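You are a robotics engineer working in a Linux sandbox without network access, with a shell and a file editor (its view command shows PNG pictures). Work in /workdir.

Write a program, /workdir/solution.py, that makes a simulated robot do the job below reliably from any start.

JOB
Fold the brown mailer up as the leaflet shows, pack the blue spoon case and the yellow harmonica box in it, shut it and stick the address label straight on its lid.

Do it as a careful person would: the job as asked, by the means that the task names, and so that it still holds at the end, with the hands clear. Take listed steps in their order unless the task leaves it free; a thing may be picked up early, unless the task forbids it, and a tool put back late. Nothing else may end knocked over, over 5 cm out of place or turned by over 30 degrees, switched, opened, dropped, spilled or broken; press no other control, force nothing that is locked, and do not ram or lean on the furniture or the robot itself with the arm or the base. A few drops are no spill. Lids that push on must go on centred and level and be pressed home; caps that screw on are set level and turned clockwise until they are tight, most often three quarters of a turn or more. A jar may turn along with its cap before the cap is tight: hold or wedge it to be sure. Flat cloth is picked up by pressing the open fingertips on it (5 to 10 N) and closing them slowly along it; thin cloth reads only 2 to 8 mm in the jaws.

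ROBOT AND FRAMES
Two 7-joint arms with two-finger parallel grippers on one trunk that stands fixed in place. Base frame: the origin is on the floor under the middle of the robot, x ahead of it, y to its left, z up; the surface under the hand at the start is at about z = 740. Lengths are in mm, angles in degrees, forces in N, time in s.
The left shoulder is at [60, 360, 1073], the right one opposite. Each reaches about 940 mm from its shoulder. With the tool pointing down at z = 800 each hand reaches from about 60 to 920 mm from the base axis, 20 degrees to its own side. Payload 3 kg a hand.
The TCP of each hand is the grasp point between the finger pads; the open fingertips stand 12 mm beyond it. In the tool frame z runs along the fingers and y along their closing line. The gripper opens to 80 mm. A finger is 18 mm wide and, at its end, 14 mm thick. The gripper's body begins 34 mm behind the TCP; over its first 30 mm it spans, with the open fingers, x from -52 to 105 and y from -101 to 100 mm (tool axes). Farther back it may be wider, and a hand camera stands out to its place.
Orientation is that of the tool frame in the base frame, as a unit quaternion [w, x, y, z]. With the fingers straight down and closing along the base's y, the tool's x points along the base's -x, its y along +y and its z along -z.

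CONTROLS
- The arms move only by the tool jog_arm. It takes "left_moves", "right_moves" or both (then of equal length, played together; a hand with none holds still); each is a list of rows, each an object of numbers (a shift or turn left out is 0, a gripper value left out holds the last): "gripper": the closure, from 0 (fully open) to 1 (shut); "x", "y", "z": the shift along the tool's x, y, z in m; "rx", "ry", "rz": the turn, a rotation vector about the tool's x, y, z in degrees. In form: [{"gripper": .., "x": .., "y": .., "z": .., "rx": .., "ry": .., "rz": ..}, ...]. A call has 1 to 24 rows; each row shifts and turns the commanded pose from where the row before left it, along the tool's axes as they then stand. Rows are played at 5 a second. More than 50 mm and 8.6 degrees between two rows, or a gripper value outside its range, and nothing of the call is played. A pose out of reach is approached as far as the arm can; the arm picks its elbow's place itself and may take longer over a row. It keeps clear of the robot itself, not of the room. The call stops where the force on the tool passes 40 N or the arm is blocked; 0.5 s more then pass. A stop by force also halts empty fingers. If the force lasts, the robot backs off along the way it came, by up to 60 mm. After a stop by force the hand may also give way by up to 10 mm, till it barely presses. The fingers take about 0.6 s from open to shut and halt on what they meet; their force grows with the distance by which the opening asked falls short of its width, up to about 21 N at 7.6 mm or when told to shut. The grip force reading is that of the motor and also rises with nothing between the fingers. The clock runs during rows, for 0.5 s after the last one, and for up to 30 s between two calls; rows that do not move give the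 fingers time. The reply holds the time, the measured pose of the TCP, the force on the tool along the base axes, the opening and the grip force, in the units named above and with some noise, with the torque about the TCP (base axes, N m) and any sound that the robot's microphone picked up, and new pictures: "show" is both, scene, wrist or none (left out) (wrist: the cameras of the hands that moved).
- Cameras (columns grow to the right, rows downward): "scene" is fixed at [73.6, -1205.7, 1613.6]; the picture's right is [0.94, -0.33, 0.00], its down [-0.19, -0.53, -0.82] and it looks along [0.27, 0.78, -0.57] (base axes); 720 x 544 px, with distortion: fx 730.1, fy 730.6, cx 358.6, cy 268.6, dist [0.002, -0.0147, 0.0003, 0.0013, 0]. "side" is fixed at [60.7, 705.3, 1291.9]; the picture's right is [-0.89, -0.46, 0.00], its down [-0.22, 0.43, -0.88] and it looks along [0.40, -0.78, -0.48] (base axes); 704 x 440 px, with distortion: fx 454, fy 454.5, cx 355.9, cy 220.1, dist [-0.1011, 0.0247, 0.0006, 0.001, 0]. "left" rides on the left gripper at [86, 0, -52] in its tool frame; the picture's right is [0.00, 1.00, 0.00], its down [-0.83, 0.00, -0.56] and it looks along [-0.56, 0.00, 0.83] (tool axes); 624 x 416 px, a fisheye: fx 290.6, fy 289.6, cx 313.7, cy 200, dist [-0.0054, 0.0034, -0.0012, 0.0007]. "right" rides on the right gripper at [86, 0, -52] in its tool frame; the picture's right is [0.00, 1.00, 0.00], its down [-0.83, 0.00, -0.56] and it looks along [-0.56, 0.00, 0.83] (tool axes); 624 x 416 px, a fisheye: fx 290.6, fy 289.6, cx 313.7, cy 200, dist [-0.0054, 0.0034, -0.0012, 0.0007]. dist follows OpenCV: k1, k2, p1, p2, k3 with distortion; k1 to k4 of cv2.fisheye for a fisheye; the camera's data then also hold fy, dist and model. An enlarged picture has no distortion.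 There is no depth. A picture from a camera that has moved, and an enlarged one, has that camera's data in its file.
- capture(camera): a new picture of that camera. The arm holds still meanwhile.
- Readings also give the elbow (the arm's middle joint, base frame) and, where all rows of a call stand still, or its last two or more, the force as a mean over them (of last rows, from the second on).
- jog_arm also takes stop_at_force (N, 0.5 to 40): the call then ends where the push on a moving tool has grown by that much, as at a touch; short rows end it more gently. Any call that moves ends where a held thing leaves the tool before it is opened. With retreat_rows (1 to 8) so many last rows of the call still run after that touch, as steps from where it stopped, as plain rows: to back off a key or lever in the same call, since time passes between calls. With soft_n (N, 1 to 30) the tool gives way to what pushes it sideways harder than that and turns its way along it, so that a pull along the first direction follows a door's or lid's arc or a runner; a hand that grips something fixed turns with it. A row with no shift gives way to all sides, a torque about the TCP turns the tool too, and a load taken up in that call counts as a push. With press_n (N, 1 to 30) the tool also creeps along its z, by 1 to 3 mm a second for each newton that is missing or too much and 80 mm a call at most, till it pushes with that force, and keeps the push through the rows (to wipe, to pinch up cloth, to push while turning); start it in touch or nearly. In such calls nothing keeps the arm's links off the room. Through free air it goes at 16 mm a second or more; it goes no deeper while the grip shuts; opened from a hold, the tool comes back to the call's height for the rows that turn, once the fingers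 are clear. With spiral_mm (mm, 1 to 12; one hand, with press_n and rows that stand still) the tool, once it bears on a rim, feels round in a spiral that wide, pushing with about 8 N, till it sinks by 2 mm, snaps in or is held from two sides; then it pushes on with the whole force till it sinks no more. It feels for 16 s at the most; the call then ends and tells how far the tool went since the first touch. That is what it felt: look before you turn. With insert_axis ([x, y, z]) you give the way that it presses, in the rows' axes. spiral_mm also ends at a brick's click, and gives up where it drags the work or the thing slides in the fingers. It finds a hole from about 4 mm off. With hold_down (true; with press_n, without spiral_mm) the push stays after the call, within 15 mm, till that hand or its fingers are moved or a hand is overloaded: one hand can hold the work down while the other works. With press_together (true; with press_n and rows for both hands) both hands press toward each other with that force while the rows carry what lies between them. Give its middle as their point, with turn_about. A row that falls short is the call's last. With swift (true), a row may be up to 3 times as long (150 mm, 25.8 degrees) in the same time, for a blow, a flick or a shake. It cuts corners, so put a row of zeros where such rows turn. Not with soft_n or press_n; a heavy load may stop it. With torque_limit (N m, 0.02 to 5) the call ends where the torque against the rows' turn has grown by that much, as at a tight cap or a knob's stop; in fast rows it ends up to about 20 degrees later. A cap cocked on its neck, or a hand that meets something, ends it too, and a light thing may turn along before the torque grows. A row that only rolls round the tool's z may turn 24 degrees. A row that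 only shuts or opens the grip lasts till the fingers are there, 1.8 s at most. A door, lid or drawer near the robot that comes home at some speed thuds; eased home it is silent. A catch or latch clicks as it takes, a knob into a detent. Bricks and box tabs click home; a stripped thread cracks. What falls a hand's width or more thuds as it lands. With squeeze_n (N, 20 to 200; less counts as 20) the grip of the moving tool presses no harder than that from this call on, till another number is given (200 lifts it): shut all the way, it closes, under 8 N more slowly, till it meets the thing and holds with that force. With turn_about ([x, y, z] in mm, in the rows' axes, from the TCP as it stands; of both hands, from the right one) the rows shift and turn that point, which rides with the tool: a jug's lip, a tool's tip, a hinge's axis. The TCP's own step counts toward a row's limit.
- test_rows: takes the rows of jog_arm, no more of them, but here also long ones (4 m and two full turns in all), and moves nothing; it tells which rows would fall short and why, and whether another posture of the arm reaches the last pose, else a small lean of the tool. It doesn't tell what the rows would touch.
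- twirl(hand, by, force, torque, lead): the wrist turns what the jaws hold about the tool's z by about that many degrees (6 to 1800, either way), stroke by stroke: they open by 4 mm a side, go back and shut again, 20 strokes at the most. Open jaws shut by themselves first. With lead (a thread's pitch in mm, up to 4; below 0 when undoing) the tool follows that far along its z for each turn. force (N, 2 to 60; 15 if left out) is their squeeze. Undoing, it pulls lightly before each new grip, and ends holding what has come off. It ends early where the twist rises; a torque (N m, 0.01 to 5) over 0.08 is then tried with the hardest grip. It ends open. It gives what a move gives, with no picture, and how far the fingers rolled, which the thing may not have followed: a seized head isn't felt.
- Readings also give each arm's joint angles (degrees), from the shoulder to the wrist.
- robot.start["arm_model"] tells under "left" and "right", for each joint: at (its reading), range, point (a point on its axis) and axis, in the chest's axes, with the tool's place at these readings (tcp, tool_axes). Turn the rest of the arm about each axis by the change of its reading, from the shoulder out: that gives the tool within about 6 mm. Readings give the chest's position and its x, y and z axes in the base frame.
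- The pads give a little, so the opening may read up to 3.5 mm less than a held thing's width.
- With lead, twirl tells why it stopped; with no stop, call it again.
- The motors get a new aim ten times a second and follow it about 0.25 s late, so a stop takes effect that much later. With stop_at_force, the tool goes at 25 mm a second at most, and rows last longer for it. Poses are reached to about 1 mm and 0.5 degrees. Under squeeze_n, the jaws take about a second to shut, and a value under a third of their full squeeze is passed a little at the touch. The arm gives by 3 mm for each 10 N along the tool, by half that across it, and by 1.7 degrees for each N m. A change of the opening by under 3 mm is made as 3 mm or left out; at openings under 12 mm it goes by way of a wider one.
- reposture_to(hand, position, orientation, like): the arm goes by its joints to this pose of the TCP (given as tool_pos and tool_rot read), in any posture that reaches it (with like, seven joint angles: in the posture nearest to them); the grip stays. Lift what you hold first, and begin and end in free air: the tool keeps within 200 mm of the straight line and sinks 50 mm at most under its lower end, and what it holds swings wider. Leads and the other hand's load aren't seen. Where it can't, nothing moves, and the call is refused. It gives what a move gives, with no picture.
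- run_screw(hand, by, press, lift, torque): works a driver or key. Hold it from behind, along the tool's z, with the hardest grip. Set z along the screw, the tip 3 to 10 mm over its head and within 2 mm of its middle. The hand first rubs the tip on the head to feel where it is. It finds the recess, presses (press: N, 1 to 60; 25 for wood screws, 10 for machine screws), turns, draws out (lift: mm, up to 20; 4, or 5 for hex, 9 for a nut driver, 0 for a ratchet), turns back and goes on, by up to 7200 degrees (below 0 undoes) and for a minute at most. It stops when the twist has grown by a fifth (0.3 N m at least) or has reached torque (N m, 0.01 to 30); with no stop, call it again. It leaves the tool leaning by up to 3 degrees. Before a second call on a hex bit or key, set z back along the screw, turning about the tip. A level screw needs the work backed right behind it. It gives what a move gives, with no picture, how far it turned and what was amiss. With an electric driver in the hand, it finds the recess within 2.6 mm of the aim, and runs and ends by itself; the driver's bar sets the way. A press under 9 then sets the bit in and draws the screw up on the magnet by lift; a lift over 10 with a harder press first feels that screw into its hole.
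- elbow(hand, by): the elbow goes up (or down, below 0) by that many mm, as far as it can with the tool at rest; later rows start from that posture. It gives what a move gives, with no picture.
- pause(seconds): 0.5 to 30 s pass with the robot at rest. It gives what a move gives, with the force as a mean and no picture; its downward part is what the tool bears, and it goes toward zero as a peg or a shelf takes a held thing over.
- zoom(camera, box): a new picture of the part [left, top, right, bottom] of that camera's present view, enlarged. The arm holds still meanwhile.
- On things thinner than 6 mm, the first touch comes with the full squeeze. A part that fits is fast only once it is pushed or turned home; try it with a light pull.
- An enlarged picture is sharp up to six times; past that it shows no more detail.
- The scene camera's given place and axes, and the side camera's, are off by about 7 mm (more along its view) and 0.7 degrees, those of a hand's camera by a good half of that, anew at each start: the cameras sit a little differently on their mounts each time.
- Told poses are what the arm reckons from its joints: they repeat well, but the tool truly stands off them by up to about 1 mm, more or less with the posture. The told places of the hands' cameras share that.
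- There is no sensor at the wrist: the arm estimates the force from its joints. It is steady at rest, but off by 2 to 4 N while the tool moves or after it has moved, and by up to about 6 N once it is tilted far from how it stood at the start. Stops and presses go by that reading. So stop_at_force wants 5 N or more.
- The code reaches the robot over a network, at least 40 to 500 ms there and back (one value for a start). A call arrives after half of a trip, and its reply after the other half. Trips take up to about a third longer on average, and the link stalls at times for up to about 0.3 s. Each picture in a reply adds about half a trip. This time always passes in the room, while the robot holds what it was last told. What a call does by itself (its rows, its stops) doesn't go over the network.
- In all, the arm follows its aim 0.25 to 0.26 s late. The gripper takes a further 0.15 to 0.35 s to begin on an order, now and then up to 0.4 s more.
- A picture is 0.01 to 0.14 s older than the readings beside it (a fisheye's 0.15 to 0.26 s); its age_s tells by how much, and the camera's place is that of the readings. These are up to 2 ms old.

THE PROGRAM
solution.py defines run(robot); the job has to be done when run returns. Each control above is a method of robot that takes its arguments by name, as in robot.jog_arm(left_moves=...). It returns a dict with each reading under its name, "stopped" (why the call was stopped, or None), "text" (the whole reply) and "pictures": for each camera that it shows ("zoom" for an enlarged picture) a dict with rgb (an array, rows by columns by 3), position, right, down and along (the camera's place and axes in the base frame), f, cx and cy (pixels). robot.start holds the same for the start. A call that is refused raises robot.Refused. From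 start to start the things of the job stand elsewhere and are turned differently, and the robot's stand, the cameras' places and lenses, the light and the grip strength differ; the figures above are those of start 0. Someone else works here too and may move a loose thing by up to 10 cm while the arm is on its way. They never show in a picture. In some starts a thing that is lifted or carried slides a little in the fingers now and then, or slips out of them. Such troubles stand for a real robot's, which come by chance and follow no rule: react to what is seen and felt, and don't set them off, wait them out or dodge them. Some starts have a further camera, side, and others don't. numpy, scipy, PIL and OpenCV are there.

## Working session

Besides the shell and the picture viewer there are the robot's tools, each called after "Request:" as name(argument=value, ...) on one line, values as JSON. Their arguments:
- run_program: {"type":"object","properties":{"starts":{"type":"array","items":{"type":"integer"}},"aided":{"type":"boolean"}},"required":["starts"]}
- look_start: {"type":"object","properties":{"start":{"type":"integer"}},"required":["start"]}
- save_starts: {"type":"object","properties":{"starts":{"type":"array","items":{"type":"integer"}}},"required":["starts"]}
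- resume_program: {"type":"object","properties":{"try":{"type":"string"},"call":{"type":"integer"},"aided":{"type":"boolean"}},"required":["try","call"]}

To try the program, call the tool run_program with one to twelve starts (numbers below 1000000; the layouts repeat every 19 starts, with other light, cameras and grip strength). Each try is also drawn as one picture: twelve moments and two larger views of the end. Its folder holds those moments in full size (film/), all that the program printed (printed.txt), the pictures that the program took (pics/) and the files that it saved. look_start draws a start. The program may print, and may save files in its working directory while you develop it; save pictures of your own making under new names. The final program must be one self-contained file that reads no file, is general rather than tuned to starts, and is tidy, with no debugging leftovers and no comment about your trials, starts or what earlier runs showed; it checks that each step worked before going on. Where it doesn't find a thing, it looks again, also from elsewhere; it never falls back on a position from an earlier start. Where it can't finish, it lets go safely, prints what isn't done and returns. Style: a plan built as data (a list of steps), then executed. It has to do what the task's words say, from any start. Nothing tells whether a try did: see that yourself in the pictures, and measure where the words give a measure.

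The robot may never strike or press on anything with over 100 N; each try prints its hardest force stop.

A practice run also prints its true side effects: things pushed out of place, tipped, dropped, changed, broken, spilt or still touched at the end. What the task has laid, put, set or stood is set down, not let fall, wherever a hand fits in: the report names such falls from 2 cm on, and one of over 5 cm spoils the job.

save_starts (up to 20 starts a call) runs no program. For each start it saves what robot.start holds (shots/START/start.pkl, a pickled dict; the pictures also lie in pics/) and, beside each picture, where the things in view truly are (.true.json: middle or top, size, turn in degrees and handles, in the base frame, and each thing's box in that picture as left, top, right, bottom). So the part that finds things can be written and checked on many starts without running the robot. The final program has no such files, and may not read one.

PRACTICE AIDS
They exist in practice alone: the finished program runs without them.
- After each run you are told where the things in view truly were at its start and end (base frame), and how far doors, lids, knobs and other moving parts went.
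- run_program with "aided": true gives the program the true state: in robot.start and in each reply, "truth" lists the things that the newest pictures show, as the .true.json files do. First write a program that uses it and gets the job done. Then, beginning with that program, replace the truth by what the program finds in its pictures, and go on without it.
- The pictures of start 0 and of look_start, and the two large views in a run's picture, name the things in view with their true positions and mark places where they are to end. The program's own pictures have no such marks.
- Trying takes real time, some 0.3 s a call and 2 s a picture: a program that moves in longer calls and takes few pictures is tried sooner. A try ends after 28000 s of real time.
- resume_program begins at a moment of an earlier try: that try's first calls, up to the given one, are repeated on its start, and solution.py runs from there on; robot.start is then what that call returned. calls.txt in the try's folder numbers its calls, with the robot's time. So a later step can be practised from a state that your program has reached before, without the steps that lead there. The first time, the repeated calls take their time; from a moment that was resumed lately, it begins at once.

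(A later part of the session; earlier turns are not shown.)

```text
truly, parts that move: brown mailer left inner wall turns from 90 (shut) to 0 (open) degrees: 0 at the start, 0 to 102 on the way, 91.3 at the end; brown mailer left wall top turns from 90 (shut) to 0 (open) degrees: 0 at the start, -0.1 to 99.3 on the way, 88 at the end; brown mailer left outer wall turns from 90 (shut) to 0 (open) degrees: 0 at the start, 0 to 90.4 on the way, 89.5 at the end; brown mailer left front ear turns from 90 (shut) to 0 (open) degrees: -0 at the start, -47.3 to 155.8 on the way, 89.6 at the end; brown mailer left back ear turns from 90 (shut) to 0 (open) degrees: 0 at the start, -0.5 to 154.5 on the way, 89.6 at the end; brown mailer right lid wing turns from 90 (shut) to 0 (open) degrees: 0 at the start, -1.5 to 158.1 on the way, 90.3 at the end; brown mailer lid turns from 90 (shut) to 0 (open) degrees: 0 at the start, -108.1 to 91.5 on the way, 91.5 at the end; brown mailer back wall turns from 90 (shut) to 0 (open) degrees: -0 at the start, -0 to 106.1 on the way, 90.6 at the end
The mailer is folded, packed, shut and labelled.

start 61: the program ran to its end; ended at 843 s after 405 calls; force stops 3, the hardest at 61 N; side effects: none; picture: runs/091_start61/film.png
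truly, at the start (base frame, mm): brown mailer middle [523.0, -222.0, 741.0], turned -7.0 degrees; blue spoon case middle [559.0, 267.0, 756.0], turned 102.0 degrees; brown mailer inside top [524.0, -218.0, 743.0], turned -7.0 degrees; yellow harmonica box middle [473.0, 253.0, 757.0], turned 95.0 degrees; address label middle [430.0, -492.0, 815.0], turned -96.0 degrees; label feeder middle [465.0, -496.0, 777.0], turned -96.0 degrees; brown mailer front wall middle [512.0, -315.0, 741.0], turned to 0.0 degrees (shut 90.0, open 0.0); brown mailer right front ear middle [640.0, -329.0, 741.0], turned to -0.0 degrees (shut 90.0, open 0.0); brown mailer left front ear middle [385.0, -298.0, 741.0], turned to -0.0 degrees (shut 90.0, open 0.0); brown mailer left lid wing middle [433.0, -23.0, 741.0], turned to 0.0 degrees (shut 90.0, open 0.0); brown mailer right outer wall middle [655.0, -238.0, 741.0], turned to 0.0 degrees (shut 90.0, open 0.0); brown mailer left outer wall middle [391.0, -206.0, 741.0], turned to 0.0 degrees (shut 90.0, open 0.0); brown mailer right wall top middle [688.0, -242.0, 741.0], turned to 0.0 degrees (shut 90.0, open 0.0); brown mailer left wall top middle [359.0, -202.0, 741.0], turned to 0.0 degrees (shut 90.0, open 0.0); brown mailer tuck flap middle [556.0, 50.0, 741.0], turned to -0.0 degrees (shut 90.0, open 0.0); brown mailer left back ear middle [407.0, -115.0, 741.0], turned to 0.0 degrees (shut 90.0, open 0.0)
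truly, at the end (base frame, mm): brown mailer middle [461.0, -21.0, 741.0], turned -91.0 degrees; blue spoon case middle [501.0, -21.0, 754.0], turned 89.0 degrees; brown mailer inside top [465.0, -21.0, 743.0], turned -91.0 degrees; yellow harmonica box middle [443.0, -22.0, 755.0], turned 88.0 degrees; address label middle [430.0, -492.0, 815.0], turned -96.0 degrees; brown mailer tuck flap middle [485.0, -22.0, 933.0], turned to 64.0 degrees (shut 90.0, open 0.0); brown mailer left lid wing middle [498.0, 70.0, 861.0], turned to 91.3 degrees (shut 90.0, open 0.0); brown mailer left wall top middle [463.0, 79.0, 801.0], turned to 88.9 degrees (shut 90.0, open 0.0); brown mailer left front ear middle [427.0, 80.0, 770.0], turned to 89.6 degrees (shut 90.0, open 0.0); brown mailer left outer wall middle [463.0, 82.0, 771.0], turned to 89.5 degrees (shut 90.0, open 0.0); brown mailer left inner wall middle [463.0, 75.0, 772.0], turned to 90.4 degrees (shut 90.0, open 0.0); brown mailer left back ear middle [498.0, 78.0, 770.0], turned to 89.6 degrees (shut 90.0, open 0.0); brown mailer right lid wing middle [494.0, -113.0, 861.0], turned to 92.1 degrees (shut 90.0, open 0.0); brown mailer lid middle [518.0, -22.0, 862.0], turned to 8.0 degrees (shut 90.0, open 0.0); sold tray middle [516.0, 260.0, 745.0], turned 99.0 degrees; brown mailer front wall middle [397.0, -20.0, 771.0], turned to 89.8 degrees (shut 90.0, open 0.0)
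truly, parts that move: brown mailer front wall turns from 90 (shut) to 0 (open) degrees: 0 at the start, 0 to 150.8 on the way, 89.8 at the end; brown mailer right front ear turns from 90 (shut) to 0 (open) degrees: -0 at the start, -44.1 to 155.5 on the way, 89.6 at the end; brown mailer left front ear turns from 90 (shut) to 0 (open) degrees: -0 at the start, -44.1 to 156.3 on the way, 89.6 at the end; brown mailer left lid wing turns from 90 (shut) to 0 (open) degrees: 0 at the start, -1.5 to 158.5 on the way, 91.3 at the end; brown mailer right outer wall turns from 90 (shut) to 0 (open) degrees: 0 at the start, 0 to 90.4 on the way, 89.5 at the end; brown mailer left outer wall turns from 90 (shut) to 0 (open) degrees: 0 at the start, 0 to 90.4 on the way, 89.5 at the end; brown mailer right wall top turns from 90 (shut) to 0 (open) degrees: 0 at the start, 0 to 98.8 on the way, 86.6 at the end; brown mailer left wall top turns from 90 (shut) to 0 (open) degrees: 0 at the start, 0 to 99.3 on the way, 88.9 at the end
shut the lid: stopped in row 11 (left hand): the force on the tool passed its limit at 40 N (the readings are 
shut the lid: stopped in row 3 (right hand): the force on the tool passed its limit at 61 N (the readings are 
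shut the lid: stopped in row 3 (right hand): the force on the tool passed its limit at 47 N (the readings are 
Not done:

start 63: the program ran to its end; ended at 848 s after 442 calls; force stops 0; side effects: none; picture: runs/091_start63/film.png
truly, at the start (base frame, mm): brown mailer middle [393.0, -62.0, 741.0], turned -81.0 degrees; blue spoon case middle [615.0, 371.0, 756.0], turned 49.0 degrees; brown mailer inside top [397.0, -61.0, 743.0], turned -81.0 degrees; yellow harmonica box middle [552.0, 432.0, 757.0], turned 42.0 degrees; address label middle [463.0, -417.0, 815.0], turned -91.0 degrees; brown mailer right lid wing middle [596.0, -143.0, 741.0], turned to 0.0 degrees (shut 90.0, open 0.0); brown mailer right back ear middle [505.0, -174.0, 741.0], turned to 0.0 degrees (shut 90.0, open 0.0); brown mailer lid middle [576.0, -31.0, 741.0], turned to 0.0 degrees (shut 90.0, open 0.0); label feeder middle [499.0, -418.0, 777.0], turned -91.0 degrees; brown mailer tuck flap middle [663.0, -17.0, 741.0], turned to -0.0 degrees (shut 90.0, open 0.0); brown mailer right inner wall middle [425.0, -257.0, 741.0], turned to 0.0 degrees (shut 90.0, open 0.0); brown mailer right wall top middle [420.0, -226.0, 741.0], turned to 0.0 degrees (shut 90.0, open 0.0); brown mailer right outer wall middle [415.0, -193.0, 741.0], turned to 0.0 degrees (shut 90.0, open 0.0); brown mailer left inner wall middle [360.0, 133.0, 741.0], turned to 0.0 degrees (shut 90.0, open 0.0); brown mailer back wall middle [485.0, -47.0, 741.0], turned to -0.0 degrees (shut 90.0, open 0.0); brown mailer left back ear middle [463.0, 80.0, 741.0], turned to 0.0 degrees (shut 90.0, open 0.0)
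truly, at the end (base frame, mm): brown mailer middle [459.0, 4.0, 741.0], turned -88.0 degrees; blue spoon case middle [500.0, 1.0, 754.0], turned 92.0 degrees; brown mailer inside top [463.0, 4.0, 743.0], turned -88.0 degrees; yellow harmonica box middle [443.0, 2.0, 755.0], turned 93.0 degrees; address label middle [458.0, -14.0, 800.0], turned -88.0 degrees; brown mailer right wall top middle [462.0, -96.0, 801.0], turned to 85.4 degrees (shut 90.0, open 0.0); brown mailer left wall top middle [456.0, 104.0, 801.0], turned to 88.7 degrees (shut 90.0, open 0.0); brown mailer right lid wing middle [462.0, -88.0, 776.0], turned to 89.3 degrees (shut 90.0, open 0.0); brown mailer left lid wing middle [457.0, 95.0, 776.0], turned to 92.2 degrees (shut 90.0, open 0.0); brown mailer right outer wall middle [462.0, -100.0, 771.0], turned to 89.5 degrees (shut 90.0, open 0.0); brown mailer right inner wall middle [462.0, -93.0, 772.0], turned to 93.8 degrees (shut 90.0, open 0.0); brown mailer left outer wall middle [456.0, 107.0, 771.0], turned to 89.5 degrees (shut 90.0, open 0.0); brown mailer left inner wall middle [457.0, 100.0, 772.0], turned to 90.6 degrees (shut 90.0, open 0.0); brown mailer right back ear middle [497.0, -95.0, 769.0], turned to 89.6 degrees (shut 90.0, open 0.0); brown mailer left back ear middle [492.0, 105.0, 769.0], turned to 89.6 degrees (shut 90.0, open 0.0); brown mailer right front ear middle [427.0, -97.0, 770.0], turned to 89.6 degrees (shut 90.0, open 0.0)
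truly, parts that move: brown mailer right lid wing turns from 90 (shut) to 0 (open) degrees: 0 at the start, -1.5 to 156 on the way, 89.3 at the end; brown mailer right back ear turns from 90 (shut) to 0 (open) degrees: 0 at the start, 0 to 155.6 on the way, 89.6 at the end; brown mailer lid turns from 90 (shut) to 0 (open) degrees: 0 at the start, -110.5 to 91.5 on the way, 91.5 at the end; brown mailer tuck flap turns from 90 (shut) to 0 (open) degrees: -0 at the start, -0 to 113.6 on the way, 88 at the end; brown mailer right inner wall turns from 90 (shut) to 0 (open) degrees: 0 at the start, 0 to 111.5 on the way, 93.8 at the end; brown mailer right wall top turns from 90 (shut) to 0 (open) degrees: 0 at the start, 0 to 99 on the way, 85.4 at the end; brown mailer right outer wall turns from 90 (shut) to 0 (open) degrees: 0 at the start, 0 to 90.4 on the way, 89.5 at the end; brown mailer left inner wall turns from 90 (shut) to 0 (open) degrees: 0 at the start, 0 to 108.4 on the way, 90.6 at the end
The mailer is folded, packed, shut and labelled.

start 64: the program ran to its end; ended at 802 s after 455 calls; force stops 0; side effects: none; picture: runs/091_start64/film.png
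truly, at the start (base frame, mm): brown mailer middle [401.0, -54.0, 741.0], turned -136.0 degrees; blue spoon case middle [413.0, 251.0, 756.0], turned 121.0 degrees; brown mailer inside top [404.0, -56.0, 743.0], turned -136.0 degrees; yellow harmonica box middle [335.0, 210.0, 757.0], turned 114.0 degrees; address label middle [450.0, -449.0, 815.0], turned -122.0 degrees; brown mailer left front ear middle [429.0, 102.0, 741.0], turned to -0.0 degrees (shut 90.0, open 0.0); sold tray middle [374.0, 231.0, 745.0], turned 118.0 degrees; brown mailer left inner wall middle [543.0, 84.0, 741.0], turned to 0.0 degrees (shut 90.0, open 0.0); brown mailer left wall top middle [520.0, 62.0, 741.0], turned to 0.0 degrees (shut 90.0, open 0.0); brown mailer left outer wall middle [496.0, 39.0, 741.0], turned to 0.0 degrees (shut 90.0, open 0.0); brown mailer right lid wing middle [449.0, -267.0, 741.0], turned to 0.0 degrees (shut 90.0, open 0.0); brown mailer tuck flap middle [591.0, -250.0, 741.0], turned to -0.0 degrees (shut 90.0, open 0.0); brown mailer lid middle [530.0, -187.0, 741.0], turned to 0.0 degrees (shut 90.0, open 0.0); label feeder middle [480.0, -468.0, 777.0], turned -122.0 degrees; brown mailer back wall middle [466.0, -121.0, 741.0], turned to -0.0 degrees (shut 90.0, open 0.0); brown mailer right back ear middle [373.0, -209.0, 741.0], turned to 0.0 degrees (shut 90.0, open 0.0)
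truly, at the end (base frame, mm): brown mailer middle [465.0, -48.0, 741.0], turned -89.0 degrees; blue spoon case middle [505.0, -50.0, 754.0], turned 92.0 degrees; brown mailer inside top [469.0, -48.0, 743.0], turned -89.0 degrees; yellow harmonica box middle [446.0, -49.0, 755.0], turned 92.0 degrees; address label middle [463.0, -68.0, 800.0], turned -89.0 degrees; brown mailer right wall top middle [467.0, -148.0, 801.0], turned to 86.6 degrees (shut 90.0, open 0.0); brown mailer left wall top middle [463.0, 52.0, 801.0], turned to 89.3 degrees (shut 90.0, open 0.0); brown mailer right lid wing middle [467.0, -140.0, 776.0], turned to 90.1 degrees (shut 90.0, open 0.0); brown mailer left lid wing middle [464.0, 43.0, 776.0], turned to 92.0 degrees (shut 90.0, open 0.0); brown mailer right outer wall middle [467.0, -151.0, 771.0], turned to 89.5 degrees (shut 90.0, open 0.0); brown mailer right inner wall middle [467.0, -144.0, 772.0], turned to 92.7 degrees (shut 90.0, open 0.0); brown mailer left outer wall middle [463.0, 56.0, 771.0], turned to 89.5 degrees (shut 90.0, open 0.0); brown mailer left inner wall middle [464.0, 48.0, 772.0], turned to 90.1 degrees (shut 90.0, open 0.0); brown mailer right back ear middle [502.0, -148.0, 769.0], turned to 89.6 degrees (shut 90.0, open 0.0); brown mailer left back ear middle [499.0, 53.0, 769.0], turned to 89.6 degrees (shut 90.0, open 0.0); brown mailer right front ear middle [431.0, -149.0, 770.0], turned to 89.6 degrees (shut 90.0, open 0.0)
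truly, parts that move: brown mailer left front ear turns from 90 (shut) to 0 (open) degrees: -0 at the start, -42.7 to 154.8 on the way, 89.6 at the end; brown mailer left inner wall turns from 90 (shut) to 0 (open) degrees: 0 at the start, 0 to 107.4 on the way, 90.1 at the end; brown mailer left wall top turns from 90 (shut) to 0 (open) degrees: 0 at the start, 0 to 99.2 on the way, 89.3 at the end; brown mailer left outer wall turns from 90 (shut) to 0 (open) degrees: 0 at the start, 0 to 90.4 on the way, 89.5 at the end; brown mailer right lid wing turns from 90 (shut) to 0 (open) degrees: 0 at the start, -1.4 to 158.7 on the way, 90.1 at the end; brown mailer tuck flap turns from 90 (shut) to 0 (open) degrees: -0 at the start, -2 to 112.8 on the way, 88 at the end; brown mailer lid turns from 90 (shut) to 0 (open) degrees: 0 at the start, -108 to 91.5 on the way, 91.5 at the end; brown mailer back wall turns from 90 (shut) to 0 (open) degrees: -0 at the start, -0 to 107 on the way, 90.6 at the end
pack the harmonica box: stopped in row 3 (left hand): the held thing left the tool; the commanded pose is now 
The mailer is folded, packed, shut and labelled.

start 66: the program ran to its end; ended at 829 s after 467 calls; force stops 1, the hardest at 40 N; side effects: none; picture: runs/091_start66/film.png
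truly, at the start (base frame, mm): brown mailer middle [426.0, -93.0, 741.0], turned -113.0 degrees; blue spoon case middle [438.0, 250.0, 756.0], turned 121.0 degrees; brown mailer inside top [430.0, -95.0, 743.0], turned -113.0 degrees; yellow harmonica box middle [360.0, 209.0, 757.0], turned 114.0 degrees; address label middle [398.0, -475.0, 815.0], turned -59.0 degrees; brown mailer right lid wing middle [554.0, -271.0, 741.0], turned to 0.0 degrees (shut 90.0, open 0.0); brown mailer right back ear middle [461.0, -248.0, 741.0], turned to 0.0 degrees (shut 90.0, open 0.0); brown mailer lid middle [597.0, -166.0, 741.0], turned to 0.0 degrees (shut 90.0, open 0.0); brown mailer back wall middle [512.0, -130.0, 741.0], turned to -0.0 degrees (shut 90.0, open 0.0); brown mailer right outer wall middle [374.0, -216.0, 741.0], turned to 0.0 degrees (shut 90.0, open 0.0); brown mailer right wall top middle [361.0, -246.0, 741.0], turned to 0.0 degrees (shut 90.0, open 0.0); brown mailer tuck flap middle [678.0, -200.0, 741.0], turned to -0.0 degrees (shut 90.0, open 0.0); label feeder middle [429.0, -456.0, 777.0], turned -59.0 degrees; brown mailer right inner wall middle [349.0, -276.0, 741.0], turned to 0.0 degrees (shut 90.0, open 0.0); brown mailer left lid wing middle [643.0, -62.0, 741.0], turned to 0.0 degrees (shut 90.0, open 0.0); brown mailer right front ear middle [291.0, -175.0, 741.0], turned to -0.0 degrees (shut 90.0, open 0.0)
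truly, at the end (base frame, mm): brown mailer middle [468.0, -55.0, 741.0], turned -89.0 degrees; blue spoon case middle [507.0, -60.0, 754.0], turned 90.0 degrees; brown mailer inside top [472.0, -55.0, 743.0], turned -89.0 degrees; yellow harmonica box middle [450.0, -57.0, 755.0], turned 91.0 degrees; address label middle [466.0, -74.0, 800.0], turned -89.0 degrees; brown mailer right wall top middle [470.0, -156.0, 801.0], turned to 85.7 degrees (shut 90.0, open 0.0); brown mailer left wall top middle [466.0, 45.0, 801.0], turned to 87.1 degrees (shut 90.0, open 0.0); brown mailer right lid wing middle [470.0, -146.0, 776.0], turned to 92.1 degrees (shut 90.0, open 0.0); brown mailer left lid wing middle [466.0, 36.0, 776.0], turned to 93.0 degrees (shut 90.0, open 0.0); brown mailer right outer wall middle [470.0, -159.0, 771.0], turned to 89.5 degrees (shut 90.0, open 0.0); brown mailer right inner wall middle [470.0, -152.0, 772.0], turned to 93.6 degrees (shut 90.0, open 0.0); brown mailer left outer wall middle [466.0, 48.0, 771.0], turned to 89.5 degrees (shut 90.0, open 0.0); brown mailer right back ear middle [505.0, -155.0, 769.0], turned to 89.6 degrees (shut 90.0, open 0.0); brown mailer left inner wall middle [466.0, 41.0, 772.0], turned to 92.2 degrees (shut 90.0, open 0.0); brown mailer left back ear middle [501.0, 46.0, 769.0], turned to 89.6 degrees (shut 90.0, open 0.0); brown mailer right front ear middle [434.0, -156.0, 770.0], turned to 89.6 degrees (shut 90.0, open 0.0)
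truly, parts that move: brown mailer right lid wing turns from 90 (shut) to 0 (open) degrees: 0 at the start, -1.5 to 162.3 on the way, 92.1 at the end; brown mailer right back ear turns from 90 (shut) to 0 (open) degrees: 0 at the start, 0 to 156.7 on the way, 89.6 at the end; brown mailer lid turns from 90 (shut) to 0 (open) degrees: 0 at the start, -109.2 to 91.5 on the way, 91.5 at the end; brown mailer back wall turns from 90 (shut) to 0 (open) degrees: -0 at the start, -0 to 107.5 on the way, 90.6 at the end; brown mailer right outer wall turns from 90 (shut) to 0 (open) degrees: 0 at the start, 0 to 90.4 on the way, 89.5 at the end; brown mailer right wall top turns from 90 (shut) to 0 (open) degrees: 0 at the start, 0 to 98.7 on the way, 85.7 at the end; brown mailer tuck flap turns from 90 (shut) to 0 (open) degrees: -0 at the start, -0 to 113.2 on the way, 88 at the end; brown mailer right inner wall turns from 90 (shut) to 0 (open) degrees: 0 at the start, 0 to 109.9 on the way, 93.6 at the end
raise the back wall: stopped in row 9 (left hand): the force on the tool passed its limit at 40 N (the reading
The mailer is folded, packed, shut and labelled.

start 67: the program ran to its end; ended at 1006 s after 571 calls; force stops 0; side effects: none; picture: runs/091_start67/film.png
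truly, at the start (base frame, mm): brown mailer middle [423.0, 21.0, 741.0], turned -108.0 degrees; blue spoon case middle [384.0, 392.0, 756.0], turned -146.0 degrees; brown mailer inside top [426.0, 20.0, 743.0], turned -108.0 degrees; yellow harmonica box middle [429.0, 317.0, 757.0], turned -153.0 degrees; address label middle [398.0, -409.0, 815.0], turned -118.0 degrees; brown mailer right lid wing middle [566.0, -145.0, 741.0], turned to 0.0 degrees (shut 90.0, open 0.0); brown mailer lid middle [599.0, -36.0, 741.0], turned to 0.0 degrees (shut 90.0, open 0.0); brown mailer right back ear middle [471.0, -129.0, 741.0], turned to 0.0 degrees (shut 90.0, open 0.0); brown mailer tuck flap middle [683.0, -63.0, 741.0], turned to -0.0 degrees (shut 90.0, open 0.0); brown mailer back wall middle [512.0, -7.0, 741.0], turned to -0.0 degrees (shut 90.0, open 0.0); brown mailer left inner wall middle [484.0, 210.0, 741.0], turned to 0.0 degrees (shut 90.0, open 0.0); sold tray middle [407.0, 354.0, 745.0], turned -149.0 degrees; brown mailer left wall top middle [474.0, 179.0, 741.0], turned to 0.0 degrees (shut 90.0, open 0.0); brown mailer right outer wall middle [382.0, -105.0, 741.0], turned to 0.0 degrees (shut 90.0, open 0.0); brown mailer right wall top middle [372.0, -136.0, 741.0], turned to 0.0 degrees (shut 90.0, open 0.0); mailer leaflet middle [856.0, -1.0, 873.0], turned -94.0 degrees
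truly, at the end (base frame, mm): brown mailer middle [459.0, -12.0, 741.0], turned -93.0 degrees; blue spoon case middle [500.0, 5.0, 754.0], turned -92.0 degrees; brown mailer inside top [463.0, -12.0, 743.0], turned -93.0 degrees; yellow harmonica box middle [441.0, -9.0, 755.0], turned 86.0 degrees; address label middle [456.0, -32.0, 800.0], turned -94.0 degrees; brown mailer left wall top middle [465.0, 88.0, 801.0], turned to 88.7 degrees (shut 90.0, open 0.0); brown mailer right wall top middle [453.0, -112.0, 801.0], turned to 89.0 degrees (shut 90.0, open 0.0); brown mailer left lid wing middle [465.0, 80.0, 776.0], turned to 91.2 degrees (shut 90.0, open 0.0); brown mailer right lid wing middle [454.0, -103.0, 776.0], turned to 90.3 degrees (shut 90.0, open 0.0); brown mailer left outer wall middle [465.0, 92.0, 771.0], turned to 89.5 degrees (shut 90.0, open 0.0); brown mailer left inner wall middle [465.0, 84.0, 772.0], turned to 90.6 degrees (shut 90.0, open 0.0); brown mailer right outer wall middle [453.0, -115.0, 771.0], turned to 89.5 degrees (shut 90.0, open 0.0); brown mailer right inner wall middle [454.0, -108.0, 772.0], turned to 90.3 degrees (shut 90.0, open 0.0); brown mailer right back ear middle [488.0, -114.0, 769.0], turned to 89.6 degrees (shut 90.0, open 0.0); brown mailer left back ear middle [500.0, 86.0, 769.0], turned to 89.6 degrees (shut 90.0, open 0.0); brown mailer left front ear middle [430.0, 90.0, 770.0], turned to 89.6 degrees (shut 90.0, open 0.0)
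truly, parts that move: brown mailer right lid wing turns from 90 (shut) to 0 (open) degrees: 0 at the start, -1.5 to 159.2 on the way, 90.3 at the end; brown mailer lid turns from 90 (shut) to 0 (open) degrees: 0 at the start, -108.8 to 91.5 on the way, 91.5 at the end; brown mailer right back ear turns from 90 (shut) to 0 (open) degrees: 0 at the start, 0 to 155.4 on the way, 89.6 at the end; brown mailer tuck flap turns from 90 (shut) to 0 (open) degrees: -0 at the start, -0 to 113.1 on the way, 88 at the end; brown mailer back wall turns from 90 (shut) to 0 (open) degrees: -0 at the start, -0 to 107.2 on the way, 90.6 at the end; brown mailer left inner wall turns from 90 (shut) to 0 (open) degrees: 0 at the start, 0 to 109.1 on the way, 90.6 at the end; brown mailer left wall top turns from 90 (shut) to 0 (open) degrees: 0 at the start, 0 to 99.3 on the way, 88.7 at the end; brown mailer right outer wall turns from 90 (shut) to 0 (open) degrees: 0 at the start, 0 to 90.4 on the way, 89.5 at the end
pack the spoon case: the spoon case was not found
pack the spoon case: the spoon case was not found
The mailer is folded, packed, shut and labelled.

start 50: the program ran to its end; ended at 929 s after 507 calls; force stops 0; side effects: none; picture: runs/091_start50/film.png
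truly, at the start (base frame, mm): brown mailer middle [563.0, -29.0, 741.0], turned -61.0 degrees; blue spoon case middle [613.0, 335.0, 756.0], turned -63.0 degrees; brown mailer inside top [566.0, -27.0, 743.0], turned -61.0 degrees; yellow harmonica box middle [693.0, 371.0, 757.0], turned -70.0 degrees; address label middle [560.0, -475.0, 815.0], turned -77.0 degrees; brown mailer right inner wall middle [657.0, -203.0, 741.0], turned to 0.0 degrees (shut 90.0, open 0.0); brown mailer right wall top middle [642.0, -174.0, 741.0], turned to 0.0 degrees (shut 90.0, open 0.0); brown mailer right front ear middle [543.0, -186.0, 741.0], turned to -0.0 degrees (shut 90.0, open 0.0); brown mailer right outer wall middle [626.0, -145.0, 741.0], turned to 0.0 degrees (shut 90.0, open 0.0); brown mailer left inner wall middle [468.0, 145.0, 741.0], turned to 0.0 degrees (shut 90.0, open 0.0); brown mailer left back ear middle [582.0, 128.0, 741.0], turned to 0.0 degrees (shut 90.0, open 0.0); brown mailer left wall top middle [483.0, 117.0, 741.0], turned to 0.0 degrees (shut 90.0, open 0.0); brown mailer left outer wall middle [499.0, 88.0, 741.0], turned to 0.0 degrees (shut 90.0, open 0.0); brown mailer left lid wing middle [672.0, 161.0, 741.0], turned to 0.0 degrees (shut 90.0, open 0.0); sold tray middle [653.0, 353.0, 745.0], turned -66.0 degrees; brown mailer right back ear middle [705.0, -97.0, 741.0], turned to 0.0 degrees (shut 90.0, open 0.0)
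truly, at the end (base frame, mm): brown mailer middle [468.0, -2.0, 741.0], turned -89.0 degrees; blue spoon case middle [509.0, -6.0, 754.0], turned -89.0 degrees; brown mailer inside top [472.0, -2.0, 743.0], turned -89.0 degrees; yellow harmonica box middle [453.0, -5.0, 755.0], turned -88.0 degrees; address label middle [466.0, -20.0, 800.0], turned -89.0 degrees; brown mailer right wall top middle [470.0, -102.0, 801.0], turned to 88.2 degrees (shut 90.0, open 0.0); brown mailer left wall top middle [466.0, 98.0, 801.0], turned to 85.9 degrees (shut 90.0, open 0.0); brown mailer right lid wing middle [470.0, -94.0, 776.0], turned to 89.8 degrees (shut 90.0, open 0.0); brown mailer left lid wing middle [466.0, 90.0, 776.0], turned to 89.7 degrees (shut 90.0, open 0.0); brown mailer right outer wall middle [470.0, -106.0, 771.0], turned to 89.5 degrees (shut 90.0, open 0.0); brown mailer left outer wall middle [466.0, 101.0, 771.0], turned to 89.5 degrees (shut 90.0, open 0.0); brown mailer right inner wall middle [470.0, -98.0, 772.0], turned to 91.1 degrees (shut 90.0, open 0.0); brown mailer left inner wall middle [466.0, 94.0, 772.0], turned to 93.4 degrees (shut 90.0, open 0.0); brown mailer left back ear middle [501.0, 99.0, 769.0], turned to 89.6 degrees (shut 90.0, open 0.0); brown mailer right back ear middle [505.0, -101.0, 769.0], turned to 89.6 degrees (shut 90.0, open 0.0); brown mailer right front ear middle [434.0, -103.0, 770.0], turned to 89.6 degrees (shut 90.0, open 0.0)
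truly, parts that move: brown mailer right inner wall turns from 90 (shut) to 0 (open) degrees: 0 at the start, 0 to 111.1 on the way, 91.1 at the end; brown mailer right wall top turns from 90 (shut) to 0 (open) degrees: 0 at the start, 0 to 98.8 on the way, 88.2 at the end; brown mailer right front ear turns from 90 (shut) to 0 (open) degrees: -0 at the start, -41.5 to 155.5 on the way, 89.6 at the end; brown mailer right outer wall turns from 90 (shut) to 0 (open) degrees: 0 at the start, 0 to 90.4 on the way, 89.5 at the end; brown mailer left inner wall turns from 90 (shut) to 0 (open) degrees: 0 at the start, 0 to 111.4 on the way, 93.4 at the end; brown mailer left back ear turns from 90 (shut) to 0 (open) degrees: 0 at the start, -0.8 to 156.4 on the way, 89.6 at the end; brown mailer left wall top turns from 90 (shut) to 0 (open) degrees: 0 at the start, 0 to 99.3 on the way, 85.9 at the end; brown mailer left outer wall turns from 90 (shut) to 0 (open) degrees: 0 at the start, 0 to 90.4 on the way, 89.5 at the end
fold the right side: INJECTED astride
fold the left side: INJECTED shut
shut the lid: INJECTED 75
The mailer is folded, packed, shut and labelled.

start 52: the program ran to its end; ended at 938 s after 533 calls; force stops 1, the hardest at 40 N; side effects: none; picture: runs/091_start52/film.png
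truly, at the start (base frame, mm): brown mailer middle [415.0, -95.0, 741.0], turned -61.0 degrees; blue spoon case middle [450.0, 367.0, 756.0], turned 145.0 degrees; brown mailer inside top [418.0, -93.0, 743.0], turned -61.0 degrees; yellow harmonica box middle [396.0, 298.0, 757.0], turned 138.0 degrees; address label middle [371.0, -423.0, 815.0], turned -87.0 degrees; brown mailer right inner wall middle [512.0, -268.0, 741.0], turned to 0.0 degrees (shut 90.0, open 0.0); brown mailer right back ear middle [558.0, -162.0, 741.0], turned to 0.0 degrees (shut 90.0, open 0.0); brown mailer right wall top middle [496.0, -240.0, 741.0], turned to 0.0 degrees (shut 90.0, open 0.0); brown mailer right outer wall middle [480.0, -211.0, 741.0], turned to 0.0 degrees (shut 90.0, open 0.0); brown mailer right lid wing middle [634.0, -103.0, 741.0], turned to 0.0 degrees (shut 90.0, open 0.0); label feeder middle [406.0, -420.0, 777.0], turned -87.0 degrees; sold tray middle [423.0, 332.0, 745.0], turned 142.0 degrees; brown mailer right front ear middle [398.0, -252.0, 741.0], turned to -0.0 degrees (shut 90.0, open 0.0); brown mailer left lid wing middle [522.0, 96.0, 741.0], turned to 0.0 degrees (shut 90.0, open 0.0); brown mailer back wall middle [497.0, -49.0, 741.0], turned to -0.0 degrees (shut 90.0, open 0.0); brown mailer lid middle [577.0, -4.0, 741.0], turned to 0.0 degrees (shut 90.0, open 0.0)
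truly, at the end (base frame, mm): brown mailer middle [456.0, 0.0, 741.0], turned -88.0 degrees; blue spoon case middle [496.0, 3.0, 754.0], turned 91.0 degrees; brown mailer inside top [460.0, 0.0, 743.0], turned -88.0 degrees; yellow harmonica box middle [436.0, -3.0, 755.0], turned 90.0 degrees; address label middle [454.0, -19.0, 800.0], turned -88.0 degrees; brown mailer right wall top middle [459.0, -100.0, 801.0], turned to 89.0 degrees (shut 90.0, open 0.0); brown mailer left wall top middle [453.0, 100.0, 801.0], turned to 88.3 degrees (shut 90.0, open 0.0); brown mailer right lid wing middle [459.0, -92.0, 776.0], turned to 90.6 degrees (shut 90.0, open 0.0); brown mailer left lid wing middle [454.0, 91.0, 776.0], turned to 92.2 degrees (shut 90.0, open 0.0); brown mailer right outer wall middle [459.0, -104.0, 771.0], turned to 89.5 degrees (shut 90.0, open 0.0); brown mailer right inner wall middle [459.0, -97.0, 772.0], turned to 90.3 degrees (shut 90.0, open 0.0); brown mailer left outer wall middle [453.0, 103.0, 771.0], turned to 89.5 degrees (shut 90.0, open 0.0); brown mailer left inner wall middle [454.0, 96.0, 772.0], turned to 91.0 degrees (shut 90.0, open 0.0); brown mailer left back ear middle [489.0, 101.0, 769.0], turned to 89.6 degrees (shut 90.0, open 0.0); brown mailer right back ear middle [494.0, -99.0, 769.0], turned to 89.6 degrees (shut 90.0, open 0.0); brown mailer right front ear middle [424.0, -101.0, 770.0], turned to 89.6 degrees (shut 90.0, open 0.0)
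truly, parts that move: brown mailer right inner wall turns from 90 (shut) to 0 (open) degrees: 0 at the start, 0 to 109.5 on the way, 90.3 at the end; brown mailer right back ear turns from 90 (shut) to 0 (open) degrees: 0 at the start, 0 to 154.9 on the way, 89.6 at the end; brown mailer right wall top turns from 90 (shut) to 0 (open) degrees: 0 at the start, 0 to 99.1 on the way, 89 at the end; brown mailer right outer wall turns from 90 (shut) to 0 (open) degrees: 0 at the start, 0 to 90.4 on the way, 89.5 at the end; brown mailer right lid wing turns from 90 (shut) to 0 (open) degrees: 0 at the start, -1.5 to 159.1 on the way, 90.6 at the end; brown mailer right front ear turns from 90 (shut) to 0 (open) degrees: -0 at the start, -56.9 to 157.2 on the way, 89.6 at the end; brown mailer left lid wing turns from 90 (shut) to 0 (open) degrees: 0 at the start, -1.5 to 161.6 on the way, 92.2 at the end; brown mailer back wall turns from 90 (shut) to 0 (open) degrees: -0 at the start, -0 to 107.3 on the way, 90.6 at the end
raise the back wall: stopped in row 9 (left hand): the force on the tool passed its limit at 40 N (the reading
fold the right side: INJECTED 250
fold the left side: INJECTED rolled
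The mailer is folded, packed, shut and labelled.

start 53: the program ran to its end; ended at 888 s after 501 calls; force stops 2, the hardest at 50 N; side effects: none; picture: runs/091_start53/film.png
truly, at the start (base frame, mm): brown mailer middle [411.0, -217.0, 741.0], turned -88.0 degrees; blue spoon case middle [513.0, 204.0, 756.0], turned -44.0 degrees; brown mailer inside top [415.0, -217.0, 743.0], turned -88.0 degrees; yellow harmonica box middle [577.0, 265.0, 757.0], turned -51.0 degrees; address label middle [434.0, -564.0, 815.0], turned -71.0 degrees; brown mailer right outer wall middle [415.0, -350.0, 741.0], turned to 0.0 degrees (shut 90.0, open 0.0); brown mailer right wall top middle [416.0, -383.0, 741.0], turned to 0.0 degrees (shut 90.0, open 0.0); brown mailer right inner wall middle [417.0, -415.0, 741.0], turned to 0.0 degrees (shut 90.0, open 0.0); brown mailer right front ear middle [323.0, -348.0, 741.0], turned to -0.0 degrees (shut 90.0, open 0.0); brown mailer right back ear middle [507.0, -343.0, 741.0], turned to 0.0 degrees (shut 90.0, open 0.0); label feeder middle [468.0, -553.0, 777.0], turned -71.0 degrees; brown mailer front wall middle [318.0, -220.0, 741.0], turned to 0.0 degrees (shut 90.0, open 0.0); brown mailer back wall middle [505.0, -214.0, 741.0], turned to -0.0 degrees (shut 90.0, open 0.0); brown mailer right lid wing middle [601.0, -325.0, 741.0], turned to 0.0 degrees (shut 90.0, open 0.0); brown mailer lid middle [596.0, -211.0, 741.0], turned to 0.0 degrees (shut 90.0, open 0.0); brown mailer left lid wing middle [595.0, -98.0, 741.0], turned to 0.0 degrees (shut 90.0, open 0.0)
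truly, at the end (base frame, mm): brown mailer middle [400.0, -82.0, 742.0], turned -114.0 degrees; blue spoon case middle [433.0, -97.0, 754.0], turned -115.0 degrees; brown mailer inside top [403.0, -84.0, 743.0], turned -114.0 degrees; yellow harmonica box middle [387.0, -78.0, 755.0], turned -113.0 degrees; address label middle [434.0, -564.0, 815.0], turned -71.0 degrees; brown mailer tuck flap middle [416.0, -89.0, 924.0], turned to 80.2 degrees (shut 90.0, open 0.0); brown mailer right lid wing middle [391.0, -177.0, 860.0], turned to 94.1 degrees (shut 90.0, open 0.0); brown mailer lid middle [448.0, -104.0, 862.0], turned to 8.2 degrees (shut 90.0, open 0.0); brown mailer right wall top middle [358.0, -173.0, 801.0], turned to 89.4 degrees (shut 90.0, open 0.0); brown mailer left lid wing middle [470.0, -6.0, 860.0], turned to 73.1 degrees (shut 90.0, open 0.0); sold tray middle [545.0, 234.0, 745.0], turned -47.0 degrees; brown mailer right inner wall middle [360.0, -170.0, 772.0], turned to 89.9 degrees (shut 90.0, open 0.0); brown mailer right back ear middle [390.0, -188.0, 769.0], turned to 89.6 degrees (shut 90.0, open 0.0); brown mailer right outer wall middle [357.0, -176.0, 771.0], turned to 89.5 degrees (shut 90.0, open 0.0); brown mailer back wall middle [457.0, -108.0, 771.0], turned to 90.8 degrees (shut 90.0, open 0.0); brown mailer left wall top middle [441.0, 9.0, 800.0], turned to 94.9 degrees (shut 90.0, open 0.0)
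truly, parts that move: brown mailer right outer wall turns from 90 (shut) to 0 (open) degrees: 0 at the start, 0 to 90.4 on the way, 89.5 at the end; brown mailer right wall top turns from 90 (shut) to 0 (open) degrees: 0 at the start, 0 to 98.8 on the way, 89.4 at the end; brown mailer right inner wall turns from 90 (shut) to 0 (open) degrees: 0 at the start, 0 to 109.7 on the way, 89.9 at the end; brown mailer right front ear turns from 90 (shut) to 0 (open) degrees: -0 at the start, -43.2 to 155.8 on the way, 89.6 at the end; brown mailer right back ear turns from 90 (shut) to 0 (open) degrees: 0 at the start, 0 to 155.3 on the way, 89.6 at the end; brown mailer front wall turns from 90 (shut) to 0 (open) degrees: 0 at the start, 0 to 150.6 on the way, 90.1 at the end; brown mailer back wall turns from 90 (shut) to 0 (open) degrees: -0 at the start, -0 to 107 on the way, 90.8 at the end; brown mailer right lid wing turns from 90 (shut) to 0 (open) degrees: 0 at the start, -1.5 to 165.1 on the way, 94.1 at the end
fold the left side: the right side has sprung open
lay the lid back: INJECTED back
pack the spoon case: INJECTED down
crease the tuck flap: INJECTED 100
shut the lid: stopped in row 4 (right hand): the force on the tool passed its limit at 48 N (the readings are 
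shut the lid: jog_arm was refused: row 1 steps farther than a row can; nothing moved
shut the lid: stopped in row 2 (right hand): the force on the tool passed its limit at 50 N (the readings are 
Not done:

start 54: the program ran to its end; ended at 1037 s after 504 calls; force stops 0; side effects: none; picture: runs/091_start54/film.png
truly, at the start (base frame, mm): brown mailer middle [353.0, -74.0, 741.0], turned -79.0 degrees; blue spoon case middle [505.0, 298.0, 756.0], turned -72.0 degrees; brown mailer inside top [357.0, -74.0, 743.0], turned -79.0 degrees; yellow harmonica box middle [590.0, 320.0, 757.0], turned -79.0 degrees; address label middle [396.0, -412.0, 815.0], turned -74.0 degrees; label feeder middle [430.0, -402.0, 777.0], turned -74.0 degrees; sold tray middle [548.0, 309.0, 745.0], turned -75.0 degrees; brown mailer right back ear middle [467.0, -183.0, 741.0], turned to 0.0 degrees (shut 90.0, open 0.0); brown mailer right inner wall middle [390.0, -269.0, 741.0], turned to 0.0 degrees (shut 90.0, open 0.0); brown mailer right wall top middle [384.0, -237.0, 741.0], turned to 0.0 degrees (shut 90.0, open 0.0); brown mailer right lid wing middle [558.0, -151.0, 741.0], turned to 0.0 degrees (shut 90.0, open 0.0); brown mailer right outer wall middle [378.0, -205.0, 741.0], turned to 0.0 degrees (shut 90.0, open 0.0); brown mailer left lid wing middle [515.0, 73.0, 741.0], turned to 0.0 degrees (shut 90.0, open 0.0); brown mailer back wall middle [445.0, -57.0, 741.0], turned to -0.0 degrees (shut 90.0, open 0.0); brown mailer right front ear middle [286.0, -218.0, 741.0], turned to -0.0 degrees (shut 90.0, open 0.0); brown mailer lid middle [535.0, -39.0, 741.0], turned to 0.0 degrees (shut 90.0, open 0.0)
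truly, at the end (base frame, mm): brown mailer middle [428.0, 10.0, 741.0], turned -84.0 degrees; blue spoon case middle [466.0, 15.0, 754.0], turned -83.0 degrees; brown mailer inside top [432.0, 11.0, 743.0], turned -84.0 degrees; yellow harmonica box middle [406.0, 8.0, 755.0], turned -83.0 degrees; address label middle [428.0, -9.0, 800.0], turned -82.0 degrees; brown mailer right wall top middle [438.0, -89.0, 801.0], turned to 85.3 degrees (shut 90.0, open 0.0); brown mailer left wall top middle [417.0, 110.0, 801.0], turned to 87.4 degrees (shut 90.0, open 0.0); brown mailer right lid wing middle [437.0, -79.0, 776.0], turned to 96.5 degrees (shut 90.0, open 0.0); brown mailer left lid wing middle [419.0, 100.0, 776.0], turned to 94.9 degrees (shut 90.0, open 0.0); brown mailer right outer wall middle [438.0, -93.0, 771.0], turned to 89.5 degrees (shut 90.0, open 0.0); brown mailer right inner wall middle [438.0, -86.0, 772.0], turned to 93.9 degrees (shut 90.0, open 0.0); brown mailer left back ear middle [452.0, 114.0, 769.0], turned to 89.6 degrees (shut 90.0, open 0.0); brown mailer left outer wall middle [417.0, 113.0, 771.0], turned to 89.5 degrees (shut 90.0, open 0.0); brown mailer left inner wall middle [418.0, 106.0, 772.0], turned to 91.9 degrees (shut 90.0, open 0.0); brown mailer right back ear middle [473.0, -86.0, 769.0], turned to 89.6 degrees (shut 90.0, open 0.0); brown mailer right front ear middle [403.0, -93.0, 770.0], turned to 89.6 degrees (shut 90.0, open 0.0)
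truly, parts that move: brown mailer right back ear turns from 90 (shut) to 0 (open) degrees: 0 at the start, 0 to 156.3 on the way, 89.6 at the end; brown mailer right inner wall turns from 90 (shut) to 0 (open) degrees: 0 at the start, 0 to 109.7 on the way, 93.9 at the end; brown mailer right wall top turns from 90 (shut) to 0 (open) degrees: 0 at the start, 0 to 99.2 on the way, 85.3 at the end; brown mailer right lid wing turns from 90 (shut) to 0 (open) degrees: 0 at the start, -1.5 to 163.3 on the way, 96.5 at the end; brown mailer right outer wall turns from 90 (shut) to 0 (open) degrees: 0 at the start, 0 to 90.4 on the way, 89.5 at the end; brown mailer left lid wing turns from 90 (shut) to 0 (open) degrees: 0 at the start, -1.5 to 165 on the way, 94.9 at the end; brown mailer back wall turns from 90 (shut) to 0 (open) degrees: -0 at the start, -0 to 106.6 on the way, 90.6 at the end; brown mailer right front ear turns from 90 (shut) to 0 (open) degrees: -0 at the start, -51.9 to 155.5 on the way, 89.6 at the end
fold the right wing: INJECTED wing
push it to the back: INJECTED pushed
shut the lid: INJECTED folded
lay the label on the lid: INJECTED laid
The mailer is folded, packed, shut and labelled.
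```

```bash
cd /workdir && for s in 61 53; do echo "#### $s"; sed 's/ q[-0-9,]*//g' runs/091_start$s/log.txt | awk '/^== 15 /{f=1} /^== 17 /{f=0} f' | cut -c1-230; done
```

```text
#### 61
== 15 crease the tuck flap (call 343, 715 s) 
[350] look    sup 0.64/0.63 moved(-2 -1|-0.0) lid~-67 tuck~56 | box(1 2 1|-0|0) 
[358] tuck    L(-100 -44 77)F(1 -0 10)w0 R(52 177 146)F(2 3 3)w3 box(1 2 1|-0|0) tuck=68 back=91
[360] 100     L(-100 -43 77)F(2 2 9)w0 R(52 10 201)F(-1 3 1)w3 box(1 2 2|-0|0) tuck=50 lid=9
[368] look    sup 0.66/0.66 moved(-2 1|0.2) lid~-20 | box(2 2 1|-0|0) tuck=56 lid=-20
== 16 shut the lid (call 368, 761 s) 
[372] 44      L(-98 -43 77)F(1 2 9)w0 R(12 -16 148)F(0 -0 3)w80 box(2 2 1|-0|0) tuck=63 lid=43
  TEXT[373] stopped in row 11 (left hand): the force on the tool passed its limit at 40 N (the readings are from after the stop); the commanded pose is now the measured one
shut the lid: stopped in row 11 (left hand): the force on the tool passed its limit at 40 N (the readings are from after the stop); the commanded pose is now the measured one
   at ['shut:1289', 'go:183', 'move:208']
[373] FAILED  L(-98 -43 78)F(1 2 -1)w1 R(12 -11 136)F(2 1 4)w47 box(1 4 1|-0|0) tuck=98
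[380] look    sup 0.54/0.54 moved(2 3|-0.8) lid~86 tuck~93 | box(-1 1 1|1|0) tuck=64 lid=8
  TEXT[386] stopped in row 3 (right hand): the force on the tool passed its limit at 61 N (the readings are from after the stop); the commanded pose is now the measured one
shut the lid: stopped in row 3 (right hand): the force on the tool passed its limit at 61 N (the readings are from after the stop); the commanded pose is now the measured one
   at ['shut:1286', 'go:183', 'move:208']
[386] FAILED  L(-101 -44 77)F(-1 2 2)w0 R(14 7 211)F(1 0 10)w79 box(-1 1 1|1|0) tuck=71
[395] look    sup 0.53/0.53 moved(-1 0|0.1) tuck~96 | box(0 1 1|0|0) tuck=64
  TEXT[402] stopped in row 3 (right hand): the force on the tool passed its limit at 47 N (the readings are from after the stop); the commanded pose is now the measured one
shut the lid: stopped in row 3 (right hand): the force on the tool passed its limit at 47 N (the readings are from after the stop); the commanded pose is now the measured one
   at ['shut:1286', 'go:183', 'move:208']
[402] FAILED  L(-101 -44 77)F(0 3 3)w0 R(14 8 211)F(3 -0 11)w79 box(0 2 1|0|0) tuck=69 back=88
Not done: shut the lid; lay the label on the lid; press it on
#### 53
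== 15 crease the tuck flap (call 412, 726 s) 
[419] look    sup 0.57/0.57 moved(-3 -1|-0.3) lid~-68 tuck~58 | box(0 1 1|-0|0) 
[427] tuck    L(-100 -43 77)F(-2 -3 8)w0 R(52 177 142)F(-0 4 2)w3 box(1 1 1|-0|0) tuck=70
[429] 100     L(-100 -43 77)F(-1 -2 8)w0 R(51 10 199)F(-1 1 4)w3 box(1 1 1|-0|0) lid=10 linne=95 ltop=84 tuck=50
crease the tuck flap: INJECTED 100
   at ['crease_tuck:1252', 'log:1559']
[429] FAILED  L(-100 -43 77)F(-1 -2 8)w0 R(51 10 199)F(-1 1 4)w3 box(1 1 1|-0|0) 
[439] look    sup 0.71/0.70 moved(0 -0|-0.3) lid~-6 | box(1 1 1|0|0) lid=-7 tuck=57
== 16 shut the lid (call 439, 770 s) 
[449] 44      L(-99 -45 76)F(-3 -4 6)w0 R(13 -8 158)F(1 12 24)w79 box(4 -9 2|-5|0) lid=26 linne=85 ltop=96 tuck=71
  TEXT[450] stopped in row 11 (right hand): the held thing left the tool; the commanded pose is now the measured one
[451] folded  L(-100 -45 77)F(-2 -3 -1)w0 R(12 -6 138)F(5 5 13)w46 box(3 -18 1|-9|0) tuck=134
  TEXT[453] stopped in row 4 (right hand): the force on the tool passed its limit at 48 N (the readings are from after the stop); the commanded pose is now the measured one
shut the lid: stopped in row 4 (right hand): the force on the tool passed its limit at 48 N (the readings are from after the stop); the commanded pose is now the measured one
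   at ['shut:1293', 'move:208', 'require:41']
[453] FAILED  L(-174 76 102)F(-2 -0 -2)w0 R(12 -8 139)F(1 2 4)w45 box(3 -19 1|-8|0) 
[463] look    sup 0.63/0.63 moved(2 -21|-6.5) lid~10 tuck~77 | box(1 1 2|-0|0) lid=8 tuck=79
[471] 44      L(-99 -44 76)F(-3 -4 8)w0 R(13 -6 161)F(3 14 27)w79 box(2 -5 2|-3|0) lid=26
  TEXT[472] stopped in row 11 (right hand): the held thing left the tool; the commanded pose is now the measured one
[473] folded  L(-100 -45 77)F(-2 -2 0)w0 R(12 -6 138)F(3 4 15)w47 box(4 -18 1|-9|0) tuck=133
  TEXT[475] stopped in row 4 (right hand): the held thing left the tool; the commanded pose is now the measured one
shut the lid: jog_arm was refused: row 1 steps farther than a row can; nothing moved
   at ['shut:1293', 'move:197', 'call:1540']
[475] FAILED  L(-174 72 101)F(-2 -2 -2)w0 R(11 -10 139)F(-0 0 2)w46 box(2 -21 1|-10|0) 
[484] look    sup 0.69/0.69 moved(2 -22|-9.7) lid~8 tuck~77 | box(1 1 1|0|0) lid=8 tuck=80
[492] 44      L(-100 -45 76)F(-2 -5 8)w0 R(12 -6 163)F(2 16 32)w80 box(2 -3 2|-2|0) lid=27
[493] folded  L(-100 -45 76)F(-4 -6 8)w0 R(12 -8 137)F(4 4 9)w46 box(3 -21 1|-11|0) tuck=135
  TEXT[495] stopped in row 3 (right hand): the held thing left the tool; the commanded pose is now the measured one
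  TEXT[496] stopped in row 2 (right hand): the force on the tool passed its limit at 50 N (the readings are from after the stop); the commanded pose is now the measured one
shut the lid: stopped in row 2 (right hand): the force on the tool passed its limit at 50 N (the readings are from after the stop); the commanded pose is now the measured one
   at ['shut:1293', 'move:208', 'require:41']
[496] FAILED  L(-174 80 99)F(-2 -4 -2)w0 R(11 -11 139)F(3 1 8)w46 box(3 -20 1|-10|0) 
Not done: shut the lid; lay the label on the lid; press it on
```

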